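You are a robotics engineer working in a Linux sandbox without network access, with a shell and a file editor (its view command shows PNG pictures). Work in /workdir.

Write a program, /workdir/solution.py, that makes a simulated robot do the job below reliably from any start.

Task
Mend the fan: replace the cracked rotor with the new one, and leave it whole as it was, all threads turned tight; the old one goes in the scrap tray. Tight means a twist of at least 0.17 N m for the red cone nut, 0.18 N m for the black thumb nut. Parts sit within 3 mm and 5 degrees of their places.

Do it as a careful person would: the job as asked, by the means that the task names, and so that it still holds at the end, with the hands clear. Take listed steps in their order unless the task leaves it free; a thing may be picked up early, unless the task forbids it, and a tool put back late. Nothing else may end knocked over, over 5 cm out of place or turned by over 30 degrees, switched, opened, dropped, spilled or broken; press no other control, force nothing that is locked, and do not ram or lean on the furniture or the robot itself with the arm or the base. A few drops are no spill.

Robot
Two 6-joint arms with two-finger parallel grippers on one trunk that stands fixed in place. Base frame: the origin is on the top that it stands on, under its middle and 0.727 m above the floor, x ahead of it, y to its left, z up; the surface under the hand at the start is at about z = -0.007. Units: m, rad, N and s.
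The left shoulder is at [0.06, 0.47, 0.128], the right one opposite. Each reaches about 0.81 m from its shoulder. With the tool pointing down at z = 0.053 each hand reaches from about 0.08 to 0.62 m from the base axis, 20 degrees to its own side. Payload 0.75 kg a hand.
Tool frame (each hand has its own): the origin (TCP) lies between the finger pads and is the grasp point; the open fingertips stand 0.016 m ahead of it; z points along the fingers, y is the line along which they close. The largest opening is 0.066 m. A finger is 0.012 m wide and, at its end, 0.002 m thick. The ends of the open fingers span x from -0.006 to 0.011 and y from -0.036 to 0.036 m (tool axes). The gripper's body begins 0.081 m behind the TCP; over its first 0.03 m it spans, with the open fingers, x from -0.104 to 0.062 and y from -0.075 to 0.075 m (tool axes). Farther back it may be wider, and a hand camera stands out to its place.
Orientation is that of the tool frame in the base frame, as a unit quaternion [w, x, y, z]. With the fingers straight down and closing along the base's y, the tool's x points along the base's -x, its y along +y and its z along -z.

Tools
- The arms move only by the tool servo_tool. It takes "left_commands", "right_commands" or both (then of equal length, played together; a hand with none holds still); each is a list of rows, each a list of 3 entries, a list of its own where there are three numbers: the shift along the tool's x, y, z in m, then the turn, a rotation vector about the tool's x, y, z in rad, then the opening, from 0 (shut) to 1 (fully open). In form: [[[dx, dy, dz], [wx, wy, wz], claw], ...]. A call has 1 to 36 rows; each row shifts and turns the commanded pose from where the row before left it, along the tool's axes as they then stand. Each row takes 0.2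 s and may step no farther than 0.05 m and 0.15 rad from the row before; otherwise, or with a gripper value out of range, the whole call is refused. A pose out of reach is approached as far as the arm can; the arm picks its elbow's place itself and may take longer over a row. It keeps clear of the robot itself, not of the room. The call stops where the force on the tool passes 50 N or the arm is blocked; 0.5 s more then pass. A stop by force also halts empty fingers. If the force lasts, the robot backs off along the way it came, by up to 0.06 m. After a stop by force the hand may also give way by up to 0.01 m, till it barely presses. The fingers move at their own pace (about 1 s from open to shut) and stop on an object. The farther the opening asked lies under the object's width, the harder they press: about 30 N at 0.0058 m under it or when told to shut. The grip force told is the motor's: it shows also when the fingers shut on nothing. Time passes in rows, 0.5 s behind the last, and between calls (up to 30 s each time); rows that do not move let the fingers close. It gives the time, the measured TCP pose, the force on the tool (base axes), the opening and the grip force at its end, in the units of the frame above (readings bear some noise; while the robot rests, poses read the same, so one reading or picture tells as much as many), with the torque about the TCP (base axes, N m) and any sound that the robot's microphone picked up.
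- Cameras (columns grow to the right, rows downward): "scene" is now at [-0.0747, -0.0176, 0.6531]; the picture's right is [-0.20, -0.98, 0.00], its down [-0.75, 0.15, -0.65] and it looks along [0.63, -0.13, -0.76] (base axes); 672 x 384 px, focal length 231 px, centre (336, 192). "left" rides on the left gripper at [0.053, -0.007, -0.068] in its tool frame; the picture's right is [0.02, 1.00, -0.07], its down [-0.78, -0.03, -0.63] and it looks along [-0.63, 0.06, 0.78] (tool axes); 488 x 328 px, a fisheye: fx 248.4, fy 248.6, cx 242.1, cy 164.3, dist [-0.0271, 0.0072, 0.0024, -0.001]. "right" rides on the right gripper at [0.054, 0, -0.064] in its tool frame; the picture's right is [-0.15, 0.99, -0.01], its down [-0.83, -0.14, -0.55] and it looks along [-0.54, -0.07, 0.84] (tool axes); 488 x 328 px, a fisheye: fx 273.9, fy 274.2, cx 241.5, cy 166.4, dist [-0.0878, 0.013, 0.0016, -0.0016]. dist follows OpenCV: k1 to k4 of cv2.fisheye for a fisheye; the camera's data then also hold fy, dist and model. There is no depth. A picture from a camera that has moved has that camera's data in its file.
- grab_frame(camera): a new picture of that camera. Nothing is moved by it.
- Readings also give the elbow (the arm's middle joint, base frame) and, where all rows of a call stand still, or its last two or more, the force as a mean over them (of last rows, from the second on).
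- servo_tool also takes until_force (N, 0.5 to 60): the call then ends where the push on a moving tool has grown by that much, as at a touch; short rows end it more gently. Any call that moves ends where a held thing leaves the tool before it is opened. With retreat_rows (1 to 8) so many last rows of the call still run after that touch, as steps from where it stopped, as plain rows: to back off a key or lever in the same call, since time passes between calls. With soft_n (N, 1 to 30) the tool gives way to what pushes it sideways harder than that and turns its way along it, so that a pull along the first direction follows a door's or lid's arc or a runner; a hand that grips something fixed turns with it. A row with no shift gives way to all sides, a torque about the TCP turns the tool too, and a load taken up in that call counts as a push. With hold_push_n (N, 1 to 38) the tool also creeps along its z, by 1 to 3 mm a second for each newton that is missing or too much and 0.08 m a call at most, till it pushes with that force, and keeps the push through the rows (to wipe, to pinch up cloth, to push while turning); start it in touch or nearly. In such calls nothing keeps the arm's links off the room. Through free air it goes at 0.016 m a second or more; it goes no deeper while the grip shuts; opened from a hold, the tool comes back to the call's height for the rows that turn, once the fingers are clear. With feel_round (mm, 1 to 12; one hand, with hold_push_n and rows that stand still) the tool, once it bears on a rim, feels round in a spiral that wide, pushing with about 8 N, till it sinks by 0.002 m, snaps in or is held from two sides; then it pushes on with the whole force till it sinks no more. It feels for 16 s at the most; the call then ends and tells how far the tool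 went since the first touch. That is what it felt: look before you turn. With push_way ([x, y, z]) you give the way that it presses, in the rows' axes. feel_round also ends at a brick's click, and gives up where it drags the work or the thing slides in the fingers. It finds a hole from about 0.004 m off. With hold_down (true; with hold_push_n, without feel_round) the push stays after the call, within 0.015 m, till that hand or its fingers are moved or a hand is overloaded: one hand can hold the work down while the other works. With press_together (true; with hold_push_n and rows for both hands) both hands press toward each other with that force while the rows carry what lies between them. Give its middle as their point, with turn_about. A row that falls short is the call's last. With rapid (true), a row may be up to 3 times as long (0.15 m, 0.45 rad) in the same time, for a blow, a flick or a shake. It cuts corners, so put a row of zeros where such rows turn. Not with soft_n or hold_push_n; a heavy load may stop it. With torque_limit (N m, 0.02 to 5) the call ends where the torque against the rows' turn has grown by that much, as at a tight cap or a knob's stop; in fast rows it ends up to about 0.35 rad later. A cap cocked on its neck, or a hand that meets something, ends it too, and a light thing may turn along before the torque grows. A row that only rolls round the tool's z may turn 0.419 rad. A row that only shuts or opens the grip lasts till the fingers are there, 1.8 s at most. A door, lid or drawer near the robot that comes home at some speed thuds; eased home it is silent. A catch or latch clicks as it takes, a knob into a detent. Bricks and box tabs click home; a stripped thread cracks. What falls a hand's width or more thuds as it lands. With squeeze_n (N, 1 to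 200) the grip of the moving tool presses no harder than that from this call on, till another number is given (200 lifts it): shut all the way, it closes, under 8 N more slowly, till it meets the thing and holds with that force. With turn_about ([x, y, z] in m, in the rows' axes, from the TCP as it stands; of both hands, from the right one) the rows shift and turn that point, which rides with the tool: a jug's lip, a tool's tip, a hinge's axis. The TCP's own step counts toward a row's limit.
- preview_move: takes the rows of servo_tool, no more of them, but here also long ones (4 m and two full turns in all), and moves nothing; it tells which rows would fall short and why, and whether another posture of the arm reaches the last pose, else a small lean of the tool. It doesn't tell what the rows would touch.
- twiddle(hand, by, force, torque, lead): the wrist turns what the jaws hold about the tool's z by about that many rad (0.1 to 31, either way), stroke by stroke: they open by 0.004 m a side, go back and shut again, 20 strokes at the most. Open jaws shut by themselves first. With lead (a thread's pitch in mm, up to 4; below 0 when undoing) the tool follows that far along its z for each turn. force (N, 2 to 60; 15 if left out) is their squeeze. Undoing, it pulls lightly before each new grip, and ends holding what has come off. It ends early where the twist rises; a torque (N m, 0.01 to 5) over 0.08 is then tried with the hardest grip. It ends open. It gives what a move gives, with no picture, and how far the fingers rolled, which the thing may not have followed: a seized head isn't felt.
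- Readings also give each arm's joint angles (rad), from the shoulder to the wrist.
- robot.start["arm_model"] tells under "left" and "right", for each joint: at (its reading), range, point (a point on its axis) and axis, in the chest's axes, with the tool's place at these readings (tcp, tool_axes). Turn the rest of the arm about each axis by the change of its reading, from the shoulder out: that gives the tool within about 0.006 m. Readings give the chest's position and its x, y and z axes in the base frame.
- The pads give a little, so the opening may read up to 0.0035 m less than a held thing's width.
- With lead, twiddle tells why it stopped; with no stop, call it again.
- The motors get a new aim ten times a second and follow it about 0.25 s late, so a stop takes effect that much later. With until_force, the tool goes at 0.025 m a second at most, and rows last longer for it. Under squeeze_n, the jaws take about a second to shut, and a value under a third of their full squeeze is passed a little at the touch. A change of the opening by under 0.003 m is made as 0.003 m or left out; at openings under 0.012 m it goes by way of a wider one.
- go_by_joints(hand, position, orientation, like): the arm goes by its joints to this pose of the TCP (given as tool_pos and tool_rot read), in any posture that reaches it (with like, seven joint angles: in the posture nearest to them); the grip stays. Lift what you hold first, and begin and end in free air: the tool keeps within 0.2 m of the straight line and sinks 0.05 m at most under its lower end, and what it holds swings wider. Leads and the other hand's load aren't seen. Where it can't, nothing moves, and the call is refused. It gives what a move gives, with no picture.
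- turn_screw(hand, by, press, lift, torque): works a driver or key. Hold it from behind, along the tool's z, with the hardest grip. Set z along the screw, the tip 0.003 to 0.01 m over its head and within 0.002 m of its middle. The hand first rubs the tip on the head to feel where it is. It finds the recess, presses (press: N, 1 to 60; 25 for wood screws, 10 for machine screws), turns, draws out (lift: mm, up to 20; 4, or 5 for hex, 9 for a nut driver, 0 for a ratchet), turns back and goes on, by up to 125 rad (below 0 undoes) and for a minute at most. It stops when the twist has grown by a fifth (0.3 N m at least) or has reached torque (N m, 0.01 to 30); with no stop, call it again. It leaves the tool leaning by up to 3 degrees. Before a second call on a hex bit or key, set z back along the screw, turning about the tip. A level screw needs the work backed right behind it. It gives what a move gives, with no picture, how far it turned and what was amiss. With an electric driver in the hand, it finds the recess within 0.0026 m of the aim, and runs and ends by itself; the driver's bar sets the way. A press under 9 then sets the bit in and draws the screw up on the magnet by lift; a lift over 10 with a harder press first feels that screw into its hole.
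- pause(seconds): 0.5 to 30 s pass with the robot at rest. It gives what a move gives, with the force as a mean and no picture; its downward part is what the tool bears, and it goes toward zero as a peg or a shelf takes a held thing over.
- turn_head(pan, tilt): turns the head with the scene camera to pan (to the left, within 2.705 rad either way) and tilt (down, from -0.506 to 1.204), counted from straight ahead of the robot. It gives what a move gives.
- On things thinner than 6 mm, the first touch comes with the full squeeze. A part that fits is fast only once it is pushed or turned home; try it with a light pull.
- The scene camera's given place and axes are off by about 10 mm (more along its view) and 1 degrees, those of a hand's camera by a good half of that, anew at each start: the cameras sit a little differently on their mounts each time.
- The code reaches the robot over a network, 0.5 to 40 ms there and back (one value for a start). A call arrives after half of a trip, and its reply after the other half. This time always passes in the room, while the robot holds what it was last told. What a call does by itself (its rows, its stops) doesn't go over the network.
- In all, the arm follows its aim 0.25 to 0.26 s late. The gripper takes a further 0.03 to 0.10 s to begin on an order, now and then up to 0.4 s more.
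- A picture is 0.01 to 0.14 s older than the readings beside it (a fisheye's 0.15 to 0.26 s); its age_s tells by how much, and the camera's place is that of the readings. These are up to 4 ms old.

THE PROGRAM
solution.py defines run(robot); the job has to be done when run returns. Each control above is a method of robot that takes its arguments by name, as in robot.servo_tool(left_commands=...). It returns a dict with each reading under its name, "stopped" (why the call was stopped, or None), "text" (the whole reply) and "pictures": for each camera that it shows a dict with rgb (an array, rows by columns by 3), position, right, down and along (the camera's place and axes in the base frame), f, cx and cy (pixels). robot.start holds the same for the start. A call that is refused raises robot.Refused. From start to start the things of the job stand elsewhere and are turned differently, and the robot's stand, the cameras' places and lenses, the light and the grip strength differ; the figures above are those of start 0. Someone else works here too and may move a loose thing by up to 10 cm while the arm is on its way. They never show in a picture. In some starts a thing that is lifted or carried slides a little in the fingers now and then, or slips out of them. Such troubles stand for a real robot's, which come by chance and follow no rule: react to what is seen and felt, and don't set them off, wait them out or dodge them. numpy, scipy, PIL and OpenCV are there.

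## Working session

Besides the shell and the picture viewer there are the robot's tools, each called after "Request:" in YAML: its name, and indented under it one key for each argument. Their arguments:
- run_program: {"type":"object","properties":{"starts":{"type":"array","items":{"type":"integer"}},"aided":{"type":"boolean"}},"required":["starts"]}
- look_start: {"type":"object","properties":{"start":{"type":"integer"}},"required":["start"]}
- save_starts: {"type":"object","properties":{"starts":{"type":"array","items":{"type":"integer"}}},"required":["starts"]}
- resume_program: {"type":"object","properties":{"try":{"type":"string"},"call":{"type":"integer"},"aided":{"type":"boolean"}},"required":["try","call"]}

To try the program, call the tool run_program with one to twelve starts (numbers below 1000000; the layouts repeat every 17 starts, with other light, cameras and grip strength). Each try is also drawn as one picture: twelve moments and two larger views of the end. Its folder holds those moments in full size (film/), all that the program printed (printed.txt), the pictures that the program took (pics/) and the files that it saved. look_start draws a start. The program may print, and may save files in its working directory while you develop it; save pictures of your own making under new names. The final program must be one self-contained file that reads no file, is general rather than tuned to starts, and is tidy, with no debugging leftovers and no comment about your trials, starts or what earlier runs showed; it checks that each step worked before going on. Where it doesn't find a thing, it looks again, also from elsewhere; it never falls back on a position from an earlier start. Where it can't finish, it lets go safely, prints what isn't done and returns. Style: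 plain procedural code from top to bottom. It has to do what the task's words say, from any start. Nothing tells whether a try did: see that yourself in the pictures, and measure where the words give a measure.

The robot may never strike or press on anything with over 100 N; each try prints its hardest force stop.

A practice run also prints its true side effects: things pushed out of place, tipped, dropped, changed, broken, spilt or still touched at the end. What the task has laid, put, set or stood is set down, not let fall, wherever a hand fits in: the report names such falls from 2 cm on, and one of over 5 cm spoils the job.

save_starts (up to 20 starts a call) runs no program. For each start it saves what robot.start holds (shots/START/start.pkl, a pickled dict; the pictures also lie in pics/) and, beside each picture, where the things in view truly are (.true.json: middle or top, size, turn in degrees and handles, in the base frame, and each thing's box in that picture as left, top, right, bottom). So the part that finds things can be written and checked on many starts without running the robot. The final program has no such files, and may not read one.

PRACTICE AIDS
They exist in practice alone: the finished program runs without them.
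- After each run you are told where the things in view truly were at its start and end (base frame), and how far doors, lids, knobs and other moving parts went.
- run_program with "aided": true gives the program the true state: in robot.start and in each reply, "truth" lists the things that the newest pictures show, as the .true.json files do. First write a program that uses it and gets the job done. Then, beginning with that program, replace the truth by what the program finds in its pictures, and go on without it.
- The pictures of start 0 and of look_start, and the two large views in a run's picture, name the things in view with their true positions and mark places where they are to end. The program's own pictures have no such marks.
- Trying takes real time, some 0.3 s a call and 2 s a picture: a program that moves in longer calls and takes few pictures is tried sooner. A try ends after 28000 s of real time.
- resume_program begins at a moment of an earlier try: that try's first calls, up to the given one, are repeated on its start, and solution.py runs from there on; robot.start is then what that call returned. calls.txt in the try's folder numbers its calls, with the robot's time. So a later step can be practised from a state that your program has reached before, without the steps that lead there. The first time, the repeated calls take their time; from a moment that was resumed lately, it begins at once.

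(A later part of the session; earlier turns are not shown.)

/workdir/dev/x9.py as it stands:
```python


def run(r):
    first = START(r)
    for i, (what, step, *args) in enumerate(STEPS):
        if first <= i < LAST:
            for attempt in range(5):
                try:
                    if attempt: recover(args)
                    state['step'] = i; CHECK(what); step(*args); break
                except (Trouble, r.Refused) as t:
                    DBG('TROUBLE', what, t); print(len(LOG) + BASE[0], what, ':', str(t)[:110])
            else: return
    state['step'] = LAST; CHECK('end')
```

```bash
cd /workdir/dev; wc -l p*.py x9.py dbg.py; cat mk.sh; cat p1_core.py
```

```text
  511 p1_core.py
  161 p2_cal.py
  216 p3_see.py
  284 p4_handle.py
  409 p5_job.py
   14 x9.py
   59 dbg.py
 1654 total
#!/bin/bash
# mk.sh main.py LAST [run call]
cd /workdir/dev; { cat p[1-5]_*.py $1 dbg.py; echo "LAST = $2"; if [ -n "$3" ]; then echo "FROM = ('$3', $4)"; else echo "FROM = None"; fi; } > ../solution.py; python3 -m py_compile ../solution.py
"""Replace the cracked rotor of the fan.

The arms' readings are some degrees off, so both arms are first calibrated against the fan's
plate and the board's outline. All places are then kept in that calibrated frame, whose z is
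the axis of the fan.
"""
import cv2
import numpy as np
from scipy import ndimage
from scipy.spatial.transform import Rotation

HANDS = ("left", "right")
SIDE = {"left": 1, "right": -1}
JOINTS = [0, 1, 3, 4, 5, 6]
UP = np.array([0.0, 0.0, 1.0])
DOWN = np.diag([-1.0, 1.0, -1.0])
MAX_WIDTH = 0.066
TIP, FINGER_MIDDLE = 0.016, 0.003

# How far the aim of each joint lies from its reading: at rest, and either way before it moves.
SAG = np.array([0, -20, -7, 0, -1, 0]) / 1000
PLAY = np.array([5, 14, 6, 1.5, 2, 6]) / 1000

# Outline of one finger as its hand's camera sees it, from the pad's face (tool axes).
FINGER = np.array([[-31, 8, -66], [-18.1, 4.6, -30], [-1.6, 0, 15.8], [8.2, 0, 15.8],
                   [8.2, 2, 15.8], [17.05, 21.1, -28], [18.5, 24, -35], [25, 26, -42],
                   [35, 30, -50], [29, 60, -66], [-31, 60, -66]]) / 1000

# The fan's measures at size 1; its size is measured at each start.
PLATE_HALF, PLATE_HEIGHT = 0.095, 0.069
STUD_OUT, EAR, KNOB_TOP = 0.106, 0.004, 0.040
BOARD_THICKNESS, TRAY_FLOOR = 0.009, 0.004

# For each part: its radius; its width and the fingertips' height where it is gripped; its seat's
# height over the plate; how far above the seat it meets its pin, and where it leaves the thread;
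# how many like sides it has; a ring (radius, height) on its top, and log(red / blue) there.
THUMB_NUTS, ROTORS = ("near thumb nut", "far thumb nut"), ("old rotor", "new rotor")
THUMB_NUT = dict(radius=0.013, width=0.0237, tips=0.003, seat=EAR, entry=0.012, thread=0.006,
                 sides=0, top=(0.007, 0.016), warmth=(-0.5, 0.6))
ROTOR = dict(radius=0.071, width=0.0405, tips=0.0135, seat=-0.0375, entry=0.0355, thread=0.0,
             sides=5, top=(0.014, 0.024))
PARTS = {
    "near thumb nut": THUMB_NUT,
    "far thumb nut": THUMB_NUT,
    "cone nut": dict(radius=0.016, width=0.0287, tips=0.003, seat=-0.0138, entry=0.012, thread=0.006,
                     sides=0, top=(0.008, 0.02), warmth=(0.25, 9)),
    "guard": dict(radius=0.117, width=0.0305, tips=0.0265, seat=0.0, entry=0.016, thread=0.0,
                  sides=2, top=(0.009, 0.04), warmth=(-9, -0.03)),
    "old rotor": dict(ROTOR, warmth=(0.2, 9)),
    "new rotor": dict(ROTOR, warmth=(-0.3, 0.45)),
    "hub": dict(width=0.046, tips=0.015),
    "tray": dict(radius=0.085, sides=4, top=(0.07, 0.012), warmth=(0.4, 9)),
    "fan": dict(radius=0.134, sides=4, top=(0.09, PLATE_HEIGHT), warmth=(-0.3, 0.35)),
    "whole fan": dict(sides=4, top=(0.006, PLATE_HEIGHT + 0.04), warmth=(-9, -0.15)),
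}
ASIDE = {"near thumb nut": (-0.12, 0.17, 0), "far thumb nut": (-0.12, 0.23, 0),
         "guard": (0.045, 0.28, 0), "cone nut": (-0.1, 0.37, 0)}
WORK_YAW = np.radians(-25)
TIGHT, WRIST_FRICTION = 0.18, 0.1
STROKE = 5.6
LEAD = 0.001 * STROKE / (2 * np.pi)

# Layout of the calibration vector. An arm has 6 joint offsets, 3 sags, the shift and turn of
# its foot and those of its camera. The fan has x, y, z, yaw and size; the board has x, y, yaw
# and two half sides; the scene camera has a shift and a turn.
ARM = {"left": slice(0, 21), "right": slice(21, 42)}
FAN, BOARD, HEAD = slice(42, 47), slice(47, 52), slice(52, 58)
ARM_SPREAD = [0.02, 0.01, 0.01, 0.06, 0.04, 0.06] + [0.01] * 3 + [0.003] * 3 + [0.004] * 3 \
    + [0.0004] * 3 + [0.002] * 3
SPREAD = np.array(ARM_SPREAD * 2 + [0.03, 0.03, 0.01, 0.1, 0.06] + [0.03, 0.03, 0.1, 0.03, 0.03]
                  + [0.012] * 3 + [0.02] * 3)

robot = None
state = {}


class Trouble(Exception):
    """A step could not be done."""


# ---------------------------------------------------------------- geometry

def rot(vector):
    return cv2.Rodrigues(np.asarray(vector, float))[0]


def rot_vector(matrix):
    skew = (matrix - matrix.T)[[2, 0, 1], [1, 2, 0]] / 2
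    if np.trace(matrix) > 2.9999:
        return skew
    return cv2.Rodrigues(matrix)[0].ravel()


def spin(angle):
    return rot(UP * angle)


def heading(angle):
    return np.array([np.cos(angle), np.sin(angle), 0.0])


def bearing(vector):
    return np.arctan2(vector[1], vector[0])


def wrap(angle, period=2 * np.pi):
    return (angle + period / 2) % period - period / 2


def length(vector):
    return np.linalg.norm(vector, axis=-1)


def attitude(yaw, lean=0.0):
    """Fingers down, the camera looking toward yaw, the fingertips leaning that way."""
    return spin(yaw) @ rot([0, -lean, 0]) @ DOWN


def tilt_of(turn):
    return length(turn[:2, 2])


def squared_up(axes):
    u, _, v = np.linalg.svd(np.array(axes, float).T)
    return u @ v


# ---------------------------------------------------------------- the arms' kinematics

def read_pose(hand, q):
    """The tool's pose as the robot would read it at these joint angles, and its Jacobian."""
    model = state["model"][hand]
    turn, shift, axes, points = np.eye(3), state["chest"], [], []
    for angle, j in zip(q, JOINTS):
        axis = np.array(model["axis"][j])
        axis, point = axis / length(axis), np.array(model["point"][j])
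        axes.append(turn @ axis)
        points.append(turn @ point + shift)
        step = rot(axis * (angle - model["at"][j]))
        shift = shift + turn @ (point - step @ point)
        turn = turn @ step
    place = turn @ model["tcp"] + shift
    jacobian = np.hstack([np.cross(axes, place - np.array(points)), axes]).T
    return place, turn @ squared_up(model["tool_axes"]), jacobian


def shoulder(hand):
    return state["chest"] + state["model"][hand]["point"][1]


def true_pose(hand, q, cal=None):
    """Where the tool really is at these joint readings."""
    arm = (state["cal"] if cal is None else cal)[ARM[hand]]
    real = q + arm[:6]
    real[[1, 2, 4]] -= arm[6:9] * read_pose(hand, q)[2][2, [1, 2, 4]]
    place, turn, jacobian = read_pose(hand, real)
    foot, tilt = shoulder(hand), rot(arm[12:15])
    return tilt @ (place - foot) + foot + arm[9:12], tilt @ turn, jacobian


def joints(hand):
    return np.array(state["reading"][hand + "_joint angles"])[JOINTS]


def tool(hand):
    """The tool's real pose now."""
    q = joints(hand)
    place, turn, _ = true_pose(hand, q)
    return place + state["reading"][hand + "_tool_pos"] - read_pose(hand, q)[0], turn


def solve_joints(hand, place, turn, pose=true_pose, q=None):
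    """Joint readings that give this pose, or None."""
    if q is None:
        out = bearing(place - shoulder(hand))
        roll = wrap(bearing(-turn[:, 0]) - out)
        q = np.array([-SIDE[hand] * out, 0.3, 1.2, 0.0, 1.6, SIDE[hand] * roll])
    for _ in range(30):
        at, axes, jacobian = pose(hand, q)
        miss = np.r_[place - at, rot_vector(turn @ axes.T)]
        if np.abs(miss).max() < 2e-5:
            return q
        step = np.linalg.solve(jacobian.T @ jacobian + 1e-6 * np.eye(6), jacobian.T @ miss)
        q = q + step * min(1.0, 0.3 / np.abs(step).max())
    return None


def reaches(hand, place, turn, elbow=0.55):
    """Whether the arm takes this pose with its elbow still bent and its joints off their stops."""
    q = solve_joints(hand, place, turn)
    limits = np.array(state["model"][hand]["range"])[JOINTS]
    return q is not None and q[2] > elbow and np.all((q > limits[:, 0] + 0.06) & (q < limits[:, 1] - 0.06))


def within_reach(hand, place, turn):
    """The place, drawn toward the shoulder as far as the arm needs it."""
    inward = -heading(bearing(place - shoulder(hand)))
    for back in np.arange(0.0, 0.4, 0.01):
        if reaches(hand, place + inward * back, turn):
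            return place + inward * back
    raise Trouble("a pose is out of the %s arm's reach" % hand)


def outward(hand, place):
    return bearing(place - shoulder(hand))


# ---------------------------------------------------------------- moving

def servo(hand, rows, **options):
    """Play rows of (shift, turn) at the hand's present opening, and keep track of the arm's aim."""
    at, axes = state["aim"][hand]
    for shift, turn in rows:
        at, axes = at + axes @ shift, axes @ rot(turn)
    state["aim"][hand] = at, axes
    rows = [[[float(v) for v in shift], [float(v) for v in turn], state["claw"][hand]] for shift, turn in rows]
    for first in range(0, len(rows), 36):
        state["reading"] = robot.servo_tool(**{hand + "_commands": rows[first:first + 36]}, **options)
        if state["reading"]["stopped"]:
            guess_aim(hand)
            break
    return state["reading"]


def still(count):
    return [(np.zeros(3), np.zeros(3))] * count


def drive(hand, path, **options):
    """Lead the arm's aim through these joint angles."""
    at, axes = state["aim"][hand]
    rows = []
    for q in path:
        goal, goal_axes, _ = read_pose(hand, q)
        shift, turn = goal - at, rot_vector(axes.T @ goal_axes)
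        count = int(max(length(shift) / 0.049, length(turn) / 0.148)) + 1
        rows += [((axes @ rot(turn * i / count)).T @ shift / count, turn / count) for i in range(count)]
        at, axes = goal, goal_axes
    return servo(hand, rows, **options)


def lag(hand, q, way=0.0):
    """How far the aim must lie ahead of joints that move this way (-1 to 1); reach loads the shoulder."""
    behind, ahead = state["lag"][hand] * [1, 2 * abs(read_pose(hand, q)[2][2, 1]), 1, 1, 1, 1]
    return (ahead + behind) / 2 + (ahead - behind) / 2 * way


def follow(hand, path, rest=0, learn=0.6):
    """Take the joints along a path, leading them by their lag, and leave them unstrained."""
    ways = np.tanh(np.diff([joints(hand)] + path, axis=0) / 0.0007)
    aims = [q + lag(hand, q, way) for q, way in zip(path, ways)]
    reading = drive(hand, aims + [aims[-1]] + [path[-1] + lag(hand, path[-1])] * (1 + rest))
    if reading["stopped"]:
        raise Trouble("the %s arm was stopped: %s" % (hand, reading["stopped"]))
    short = np.clip(path[-1] - joints(hand), -PLAY - 0.003, PLAY + 0.003)
    behind, ahead = state["lag"][hand] + learn * short * (0.7 + 0.3 * np.outer([-1, 1], ways[-1]))
    state["lag"][hand] = (ahead + behind) / 2 + np.outer([-1, 1], np.clip((ahead - behind) / 2, PLAY / 2, PLAY * 2))
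    FOLLOW(hand, path, ways, aims)


def move(hand, place, turn, step=0.025, **options):
    """Go straight to a pose; the wrist rolls the way round that its joint allows."""
    at, axes = tool(hand)
    yaws = [outward(hand, p) + wrap(bearing(-r[:, 0]) - outward(hand, p)) for p, r in ((at, axes), (place, turn))]
    swing = yaws[1] - yaws[0]
    tilt = rot_vector(axes.T @ spin(-swing) @ turn)
    count = int(max(length(place - at) / step, (abs(swing) + length(tilt)) / 0.135)) + 1
    path = [joints(hand)]
    for t in np.arange(1, count + 1) / count:
        path.append(solve_joints(hand, at + (place - at) * t, spin(swing * t) @ axes @ rot(tilt * t), q=path[-1]))
        if path[-1] is None:
            raise Trouble("a move is out of the %s arm's reach" % hand)
    follow(hand, path[1:], **options)


def swing_to(hand, q):
    """Go to these joint angles through free air, which also sets the arm's aim anew."""
    if q is None:
        raise Trouble("a pose is out of the %s arm's reach" % hand)
    at, axes, _ = read_pose(hand, q + lag(hand, q))
    state["reading"] = robot.go_by_joints(hand=hand, position=at.tolist(), like=np.insert(q, 2, 0.0).tolist(),
                                          orientation=np.roll(Rotation.from_matrix(axes).as_quat(), 1).tolist())
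    state["aim"][hand] = at, axes


def guess_aim(hand):
    state["aim"][hand] = read_pose(hand, joints(hand) + lag(hand, joints(hand)))[:2]


def reset_aim(hand):
    """Strokes and stops make the arm's aim drift from the one kept here; start afresh."""
    state["lag"][hand] = state["lag"][hand] - state["lag"][hand].mean(0) + SAG
    try:
        swing_to(hand, joints(hand))
    except robot.Refused as refusal:
        DBG("refused", refusal)
        guess_aim(hand)


def settle(hand, place, turn, within=0.0006, height=0.002):
    """Work off what is left of the way; sideways with the wrist alone, whose joints stick the least."""
    for attempt in range(7):
        (at, axes), q = tool(hand), joints(hand)
        miss = np.r_[place - at, rot_vector(turn @ axes.T)]
        jacobian = read_pose(hand, q)[2]
        if attempt < 3 and (abs(miss[2]) > height or length(miss[:2]) > 0.005):
            q += np.linalg.solve(jacobian, miss)
        elif length(miss[:2]) > within or abs(miss[5]) > 15 * within:
            q[3:] += np.linalg.solve(jacobian[[0, 1, 5], 3:], miss[[0, 1, 5]]) * 0.8
        else:
            break
        follow(hand, [q])
    DBG("settle", attempt, MM(tool(hand)[0] - place), MM(rot_vector(turn @ tool(hand)[1].T)))


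def lower(hand, place, turn, **tolerances):
    """Come down on a place from above."""
    if tool(hand)[0][2] > place[2] + 0.016:
        move(hand, place - turn[:, 2] * 0.01, turn, step=0.01)
    move(hand, place, turn, step=0.005)
    settle(hand, place, turn, **tolerances)


def roll(angle, advance=0.0, step=0.41):
    count = int(abs(angle) / step) + 1
    return [(UP * advance / count, UP * angle / count)] * count


def twist(hand):
    """The torque against a clockwise turn."""
    return -read_pose(hand, joints(hand))[1][:, 2] @ state["reading"][hand + "_ft_torque"]


def width(hand):
    return state["reading"][hand + "_gripper_width"]


def set_jaws(hand, opening, then=()):
    state["claw"][hand] = float(np.clip(opening / MAX_WIDTH, 0.0, 1.0))
    servo(hand, still(1) + list(then))
    return width(hand)


# ---------------------------------------------------------------- cameras

def project(view, points):
    """Pixels of points given in the camera's axes."""
    off = np.hypot(points[..., 0], points[..., 1]) + 1e-12
    if "dist" in view:
        angle = np.arctan2(off, points[..., 2])
        gain = angle * np.polyval(np.r_[view["dist"][::-1], 1.0], angle ** 2) / off
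    else:
        gain = 1 / np.maximum(points[..., 2], 1e-3)
    return np.stack([view["cx"] + view["f"] * gain * points[..., 0],
                     view["cy"] + view.get("fy", view["f"]) * gain * points[..., 1]], -1)


def sample(image, pixels):
    pixels = pixels.astype(np.float32)
    return cv2.remap(image, pixels[..., 0], pixels[..., 1], cv2.INTER_LINEAR)


def given_pose(picture):
    return np.array(picture["position"]), squared_up([picture[k] for k in ("right", "down", "along")])


def shifted(pose, change):
    return pose[0] + change[:3], rot(change[3:]) @ pose[1]


def camera(view, cal=None):
    """The real place and axes of the camera that took a view."""
    cal, name = state["cal"] if cal is None else cal, view["name"]
    if name == "scene":
        return shifted(given_pose(view), cal[HEAD])
    place, turn, _ = true_pose(name, view["joints"], cal)
    seat, axes = shifted(state["mount"][name], cal[ARM[name]][15:])
    return place + turn @ seat, turn @ axes


def pixels_of(view, points):
    place, axes = camera(view)
    return project(view, (points - place) @ axes)


def take_view(name, mask_fingers=True):
    """A new picture, with the pixels that neither the lens's rim nor the fingers cover."""
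    view = dict(robot.grab_frame(camera=name)["pictures"][name], name=name)
    view["image"] = view["rgb"].astype(np.float32)
    clear = np.zeros(view["rgb"].shape[:2], np.uint8)
    clear[1:-1, 1:-1] = 1
    if name != "scene":
        place, axes = given_pose(view)
        seat, seat_axes = state["given_mount"][name]
        turn = axes @ seat_axes.T
        q = solve_joints(name, place - turn @ seat, turn, read_pose, joints(name))
        view["joints"], view["width"] = joints(name) if q is None else q, width(name)
        rows, columns = np.indices(clear.shape)
        clear[np.hypot(columns - view["cx"], rows - view["cy"]) > 0.54 * clear.shape[1]] = 0
        seat, seat_axes = state["mount"][name]
        finger = np.vstack([np.linspace(a, b, 8) for a, b in zip(FINGER, np.roll(FINGER, -1, 0))])
        for side in (1, -1) if mask_fingers else ():
            points = (finger + [0, view["width"] / 2, 0]) * [1, side, 1]
            cv2.fillPoly(clear, [project(view, (points - seat) @ seat_axes).round().astype(np.int32)], 0)
    view["clear"] = cv2.erode(clear, np.ones((7, 7), np.uint8)).astype(np.float32)
    return view


# ---------------------------------------------------------------- fitting outlines to pictures
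# An outline is an array with a row for each point: its place, the way the edge runs there, how
# the colour rises across the edge to its right (zeros: any change), and whether it is in sight.

ANY = (0.0, 0.0, 0.0)


def edge_points(points, ways, colour=ANY, seen=True):
    count = len(points)
    return np.column_stack([points, np.broadcast_to(ways, (count, 3)),
                            np.broadcast_to(colour, (count, 3)), np.broadcast_to(seen, count)])


def line(a, b, count, colour=ANY, seen=True, inset=0.04):
    a, b = np.asarray(a, float), np.asarray(b, float)
    points = a + (b - a) * np.linspace(inset, 1 - inset, count)[:, None]
    return edge_points(points, (b - a) / length(b - a), colour, seen)


def circle(radius, z, count, colour=ANY):
    angle = np.arange(count) * 2 * np.pi / count
    return edge_points(np.column_stack([radius * np.cos(angle), radius * np.sin(angle), np.full(count, z)]),
                       np.column_stack([-np.sin(angle), np.cos(angle), np.zeros(count)]), colour)


def placed(outline, place, turn):
    return np.column_stack([outline[:, :3] @ turn.T + place, outline[:, 3:6] @ turn.T, outline[:, 6:]])


def seen_from(outline, pose):
    return placed(outline, -pose[0] @ pose[1], pose[1].T)


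def trace(view, outline):
    """Pixels of an outline in the camera's axes, their normals, and which of them are in sight."""
    pixels = project(view, outline[:, :3])
    way = project(view, outline[:, :3] + 1e-4 * outline[:, 3:6]) - pixels
    way /= length(way)[:, None] + 1e-12
    seen = (outline[:, 9] > 0) & (outline[:, 2] > 0.01) & (sample(view["clear"], pixels[None])[0] > 0.99)
    return pixels, way[:, ::-1] * [-1, 1], seen


def seek_edges(view, outline, radius):
    """For each point of the outline, the strongest fitting edge within so many pixels."""
    pixels, normal, seen = trace(view, outline)
    steps = np.arange(-radius - 3, radius + 3.1, 0.25)
    across = pixels[:, None] + normal[:, None] * steps[:, None]
    along = normal[:, None, ::-1] * [1, -1]
    profile = sum(sample(view["image"], across + along * k) for k in (-1.5, -0.5, 0.5, 1.5)) / 4
    slope = ndimage.gaussian_filter1d(profile, 3, axis=1, order=1) * 4
    colour = outline[:, None, 6:9]
    strength = np.where(colour.any(2), (slope * colour).sum(2), length(slope))
    strength *= (np.abs(steps) <= radius) * (sample(view["clear"], across) > 0.5)
    best = (strength * (1 - 0.4 * (steps / radius) ** 2 * (radius > 3))).argmax(1)
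    found = seen & (strength.max(1) > 2.0) & (np.abs(steps[best]) < radius)
    return pixels + normal * steps[best, None], normal, found, seen


def fit_outline(views, outline_of, start, covariance, radii, prior=None):
    """Fit the numbers that outline_of(view, numbers) depends on to the views' edges.

    Returns them, their covariance, and for each view a mark for each point: 1 where it lies on
    an edge, 0 where it doesn't, nan where it is out of sight.
    """
    count = len(start)
    slack = np.tile([0.0002] * 3 + [0.0008] * 3, len(views))
    values = np.r_[start, np.zeros(len(slack))]
    prior = np.r_[start if prior is None else prior, np.zeros(len(slack))]
    known = np.diag(np.r_[np.zeros(count), slack ** -2])
    known[:count, :count] = np.linalg.inv(covariance)

    def outline_at(view, numbers):
        return placed(outline_of(view, numbers[:count]), numbers[-6:-3], rot(numbers[-3:]))

    tolerances = {}
    for radius in radii:
        terms, step = [], np.zeros(len(values))
        for i, view in enumerate(views):
            index = np.r_[0:count, count + 6 * i:count + 6 * i + 6]
            outline = outline_at(view, values[index])
            edges, normal, found, seen = seek_edges(view, outline, radius)
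            tolerances[i] = np.maximum(0.9, 0.0005 * view["f"] / length(outline[:, :3]))
            misses = np.array([((project(view, outline_at(view, values[index] + nudge)[:, :3]) - edges)
                                * normal).sum(1) for nudge in 1e-6 * np.eye(count + 7, count + 6)])
            terms.append((index, misses[-1], (misses[:-1] - misses[-1]).T * 1e6, found, seen))
        for _ in range(6):
            information, pull = known.copy(), known @ (prior - values)
            for index, miss, slope, found, _ in terms:
                weight = found / ((0.3 * radius) ** 2 + 2 * (miss + slope @ step[index]) ** 2)
                information[np.ix_(index, index)] += (slope.T * weight) @ slope
                pull[index] -= (slope.T * weight) @ miss
            step = np.linalg.solve(information, pull)
        values = values + step
    marks = [np.where(seen, found & (np.abs(miss + slope @ step[index]) < tolerances[i]), np.nan)
             for i, (index, miss, slope, found, seen) in enumerate(terms)]
    return values[:count], np.linalg.inv(information)[:count, :count], marks


def share(marks, least=8):
    """The share of the points in sight that lie on edges."""
    return np.nansum(marks) / max(np.isfinite(marks).sum(), least)
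```

```bash
cd /workdir/dev; cat p4_handle.py
```

```text
def track_fan(view, shift=0.002, swing=0.02, start=None):
    """Measure anew where the fan stands and where the hand is. Tells whether the view shows it there."""
    cal, drift = state["cal"].copy(), np.zeros(len(SPREAD))
    drift[FAN], drift[ARM[view["name"]]][9:12] = (shift, shift, 0.0, swing, 0.0), 0.0005
    if start is not None:
        cal[FAN][[0, 1, 3]] = *start[0][:2], bearing(start[1][:, 0])
    cal, covariance, marks = fit_outline([view], bench_outline, cal, state["covariance"] + np.diag(drift ** 2),
                                         (12, 8, 5, 3, 2))
    sides = [share(side) for side in marks[0][:PLATE_POINTS].reshape(4, -1)]
    DBG("track", view["n"], start is not None, np.round(sides, 2), share(marks[0][:PLATE_POINTS], 20), np.nansum(marks[0][:PLATE_POINTS]), share(marks[0][PLATE_POINTS:]), MM(cal[FAN] - state["cal"][FAN]), MM(true_pose(view["name"], view["joints"], cal)[0] - true_pose(view["name"], view["joints"])[0]), TT("exhaust fan frame"))
    both_ways = min(max(sides[::2]), max(sides[1::2])) > 0.55
    if share(marks[0][:PLATE_POINTS], 20) < 0.55 or (shift > 0.002 and not both_ways):
        return False
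    state["cal"], state["covariance"] = cal, covariance
    return True


def without(view, name, pose):
    """The view with this part blanked out."""
    clear = view["clear"].copy()
    middle = pixels_of(view, pose[0] + pose[1][:, 2] * PARTS[name]["tips"])
    for pixel in pixels_of(view, part_outline(view, name, pose)[:, :3]):
        cv2.line(clear, middle.astype(int).tolist(), pixel.astype(int).tolist(), 0, 16)
    return dict(view, clear=clear)


# ---------------------------------------------------------------- handling the parts

def rest_place(hand):
    return np.array([0.27, 0.36 * SIDE[hand], 0.24])


def safe_height():
    """The height at which a hand, with what it carries, clears the fan and what lies on it."""
    return max([fan_centre()[2]] + [place[2] for place, _ in state["loose"].values()]) + 0.075 * size()


def rise(hand):
    at, axes = tool(hand)
    if at[2] < safe_height() - 0.008:
        move(hand, np.r_[at[:2], safe_height()], axes, step=0.015, learn=0)


def park(hand):
    rise(hand)
    move(hand, rest_place(hand), attitude(-0.5 * SIDE[hand]), step=0.04)
    reset_aim(hand)


def travel(hand, place, turn):
    """Go to a pose; unless it is close by, pass over everything on the board."""
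    at, axes = tool(hand)
    if length((place - at)[:2]) > 0.015 or length(rot_vector(axes.T @ turn)) > 0.4:
        rise(hand)
        if place[2] < safe_height() - 0.008:
            move(hand, within_reach(hand, np.r_[place[:2], safe_height()], turn), turn)
    move(hand, place, turn, step=np.clip(length(place - tool(hand)[0]) / 4, 0.005, 0.025), rest=1)


def look_at(hand, place, height=0.0, swing=0.0):
    """A view of a place from this far above the safe height."""
    yaw, eye = outward(hand, place) + swing, np.r_[place[:2], safe_height() + height]
    eye -= heading(yaw) * 0.3 * max(0.0, eye[2] - place[2] - 0.08)
    travel(hand, within_reach(hand, eye, attitude(yaw)), attitude(yaw))
    return check_hold(hand) if hand in state["held"] else take_view(hand)


LOOKS = ((0.0, 0.0), (0.06, 0.9), (0.06, -0.9), (0.08, 2.2), (0.08, -2.2))


def locate_fan(hand):
    for height, swing in LOOKS[:3]:
        view = look_at(hand, fan_centre(), height, swing)
        if track_fan(view, 0.005, 0.05):
            return
        pose = search(view, "fan", (fan_centre() - UP * PLATE_HEIGHT * size(), spin(fan_yaw())), 0.11)
        if pose is not None and track_fan(view, 0.01, 0.1, pose):
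            return
    raise Trouble("the fan is not in sight")


def find_loose(view, name, span):
    """Update the pose of a part that lies about. Tells whether the view shows it."""
    place, turn = state["loose"][name]
    if span > 0.05:
        place, turn = np.r_[place[:2], ground(place)], spin(bearing(turn[:, 0]))
    may_lean = name in ROTORS + ("guard",) and view["name"] != "scene"
    height, tilt = (0.005, 0.1) if may_lean else (0.001, 0.005)
    pose = find_part(view, name, (place, turn), span, 25 * span, height, tilt, 0.6 if span > 0.015 else 0.5)
    if pose is None and may_lean and span > 0.05:
        pose = find_fallen(view, name, place, span)
    DBG("loose", name, view["n"], pose and MM(pose[0]), pose and MM(pose[0][2] - board_height()), pose and np.degrees(pose[1][:2, 2]), TP(name, pose))
    if pose is not None:
        state["loose"][name] = pose
    return pose is not None


def locate(hand, name):
    """Find a part that lies about: where it last was, else around there, else anywhere."""
    for _ in range(2):
        for height, swing in LOOKS:
            view = look_at(hand, state["loose"][name][0], height, swing)
            if find_loose(view, name, 0.02) or find_loose(view, name, 0.13 + height):
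                return
        park(hand)
        find_loose(take_view("scene"), name, 0.35)
    raise Trouble("the %s is not in sight" % name)


def grasp_pose(hand, name, pose, above=0.0):
    """The tool's pose on a part; on the guard, the camera has an ear to either side."""
    place, turn = pose
    yaw = outward(hand, place)
    if name == "guard":
        yaw += wrap(bearing(turn[:, 1]) - yaw, np.pi)
    return (place + turn[:, 2] * (PARTS[name]["tips"] * size() + TIP + above),
            rot(np.cross(UP, turn[:, 2])) @ attitude(yaw))


def open_for(hand, name, then=()):
    set_jaws(hand, min(PARTS[name]["width"] * size() + 0.018, 0.06 * size()), then)


def has_width(hand, name):
    return abs(width(hand) - PARTS[name]["width"] * size()) < 0.003


def grip(hand, name, then=()):
    set_jaws(hand, 0.0, then)
    DBG("grip", name, MM(width(hand) - PARTS[name]["width"] * size()), wrench(hand))
    if not has_width(hand, name):
        raise Trouble("the %s hand missed the %s" % (hand, name))


def note_held(hand, name, pose):
    place, turn = tool(hand)
    state["held"][hand] = name, (pose[0] - place) @ turn * [1, 0, 1], turn.T @ pose[1]
    state["loose"].pop(name, None)


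def held_pose(hand):
    (place, turn), (_, offset, axes) = tool(hand), state["held"][hand]
    return place + turn @ offset, turn @ axes


def check_hold(hand):
    """Measure how the part sits in the fingers now. Returns the view with the part blanked out."""
    name, view = state["held"][hand][0], take_view(hand)
    if not has_width(hand, name):
        raise Trouble("the %s slipped" % name)
    place, turn, _ = true_pose(hand, view["joints"])
    before = place + turn @ state["held"][hand][1], turn @ state["held"][hand][2]
    spread = np.array([0.001, 0.0003, 0.001, 0.003, 0.01, 0.02])
    pose, quality = fit_part(view, name, before, spread, (12, 8, 5, 3, 2), turn)
    for tilt, enough in ((0.04, 0.7), (0.6, 0.62)):
        if quality < enough:
            slack = (0.01, 0.001, 0.009, 0.02, tilt, 0.65 if name in ROTORS else 0.04)
            slid = search_askew(view, name, before, turn[None, :, 2] * 0.003, slack, turn)
            slid, slid_quality = fit_part(view, name, slid, spread * 4, (5, 3, 2), turn)
            if slid_quality > quality + 0.05:
                pose, quality = slid, slid_quality
    DBG("hold", name, int("slid" in locals()), quality, MM((pose[0] - place) @ turn), "was", MM(state["held"][hand][1]), np.degrees((turn.T @ pose[1])[:2, 2]), TP(name, pose))
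    if quality > 0.45:
        state["held"][hand] = name, (pose[0] - place) @ turn, turn.T @ pose[1]
    return without(view, name, held_pose(hand))


def tool_for(hand, pose, above=0.0):
    """The tool's pose that brings the held part to this pose, with the wrist rolled the least."""
    name, offset, axes = state["held"][hand]
    turn, sides = pose[1] @ axes.T, PARTS[name]["sides"]
    rolled = wrap(outward(hand, pose[0]) - bearing(-turn[:, 0]))
    turn = spin(rolled - wrap(rolled, 2 * np.pi / sides) if sides else rolled) @ turn
    return pose[0] - turn @ offset + UP * above, turn


def upright(hand):
    """The tool's attitude with its present roll, but straight down."""
    return attitude(bearing(-tool(hand)[1][:, 0]))


def pick_up(hand, name, pose):
    """Grip the part that lies between the fingers and lift it, gently at first."""
    grip(hand, name)
    at, axes = tool(hand)
    note_held(hand, name, pose)
    move(hand, at + UP * 0.02, axes, step=0.005, learn=0)
    DBG("pull", MM(tool(hand)[0] - at), wrench(hand))
    if tool(hand)[0][2] - at[2] < 0.009 or state["reading"][hand + "_wrist_force"][2] < -10:
        move(hand, at, axes, step=0.005, learn=0)
        let_go(hand, name)
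        if length((pose[0] - seat(name)[0])[:2]) > 0.004:
            state["loose"][name] = pose
        raise Trouble("the %s is still fast" % name)
    rise(hand)
    if tilt_of(axes) > 0.1:
        move(hand, tool(hand)[0], upright(hand))
    reset_aim(hand)


def fetch(hand, name):
    """Pick up a part that lies about."""
    open_for(hand, name)
    for _ in range(4):
        locate(hand, name)
        travel(hand, *grasp_pose(hand, name, state["loose"][name], 0.035))
        before = state["loose"][name][0]
        if find_loose(take_view(hand), name, 0.012) and length(state["loose"][name][0] - before) < 0.012:
            lower(hand, *grasp_pose(hand, name, state["loose"][name]), within=0.001, height=0.0012)
            pick_up(hand, name, state["loose"][name])
            return
    raise Trouble("the %s doesn't stay where it was seen" % name)


def let_go(hand, name):
    """Open the hand and draw it up off the part."""
    state["held"].pop(hand, None)
    open_for(hand, name)
    reset_aim(hand)
    at, axes = tool(hand)
    move(hand, at - axes[:, 2] * 0.035, axes, step=0.01, rest=1, learn=0)


def rest_on(hand, pose):
    """Bring the held part down till it rests in this pose."""
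    travel(hand, *tool_for(hand, pose, 0.03))
    check_hold(hand)
    lower(hand, *tool_for(hand, pose, 0.003), within=0.002)
    move(hand, *tool_for(hand, pose, -0.003), step=0.004, learn=0)
    DBG("down", MM(held_pose(hand)[0] - pose[0]), wrench(hand))


def put_down(hand, pose):
    """Set the held part down and see that it lies there."""
    rest_on(hand, pose)
    hold = state["held"][hand]
    name = hold[0]
    state["loose"][name] = held_pose(hand)
    let_go(hand, name)
    if find_loose(take_view(hand), name, 0.02):
        return
    set_jaws(hand, 0.0)
    if has_width(hand, name):
        state["held"][hand] = hold
        del state["loose"][name]
        raise Trouble("the %s clings to a finger" % name)
    open_for(hand, name)
    locate(hand, name)


def room_at(name, points):
    """By how much a part at these points would be clear of the fan and the other parts."""
    needed = max(PARTS[name]["radius"] * size(), 0.035)
    gaps = [length((points - place)[..., :2]) - 0.115 * size() - max(needed, 0.075)
            for place in np.linspace(fan_centre(), work_place(), 5)]
    for other, (place, turn) in state["loose"].items():
        if other != name:
            distance = np.linalg.norm(((points - place) @ turn)[..., :2], 6 if other == "tray" else 2, -1)
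            gaps.append(distance - PARTS[other]["radius"] * size() - needed)
    return np.min(gaps, axis=0)


def free_spot(hand, name, wish):
    """The place next to the wished one where the part lies flat and clear of all else."""
    points, radius = grid(0.2, 0.005) + wish, PARTS[name]["radius"] * size()
    inside, reach = inside_board(points), length((points - shoulder(hand))[:, :2])
    room = room_at(name, points)
    cost = length(points - wish) + 10 * np.maximum(0.015 - room, 0) + 0.5 * (room < 0.005) + 0.2 * (inside < 0)
    cost += (inside < max(0.025, 0.5 * radius)) & (inside > -0.02 - radius)
    cost += (points[:, 0] + radius > state["cal"][BOARD][0] + 0.165) | (inside < 0) & (np.abs(points[:, 1]) > 0.25)
    cost += (reach < 0.18) | (reach > 0.52)
    spot = points[cost.argmin()]
    return np.r_[spot[:2], ground(spot)]




def aside_pose(hand):
    """Where the held part can wait."""
    name, wish = state["held"][hand][0], held_pose(hand)[0]
    if name in ASIDE:
        wish = np.array([state["cal"][BOARD][0], 0.0, 0.0]) + ASIDE[name]
    spot = free_spot(hand, name, wish)
    return spot, spin(outward(hand, spot) + np.pi / 2)
```

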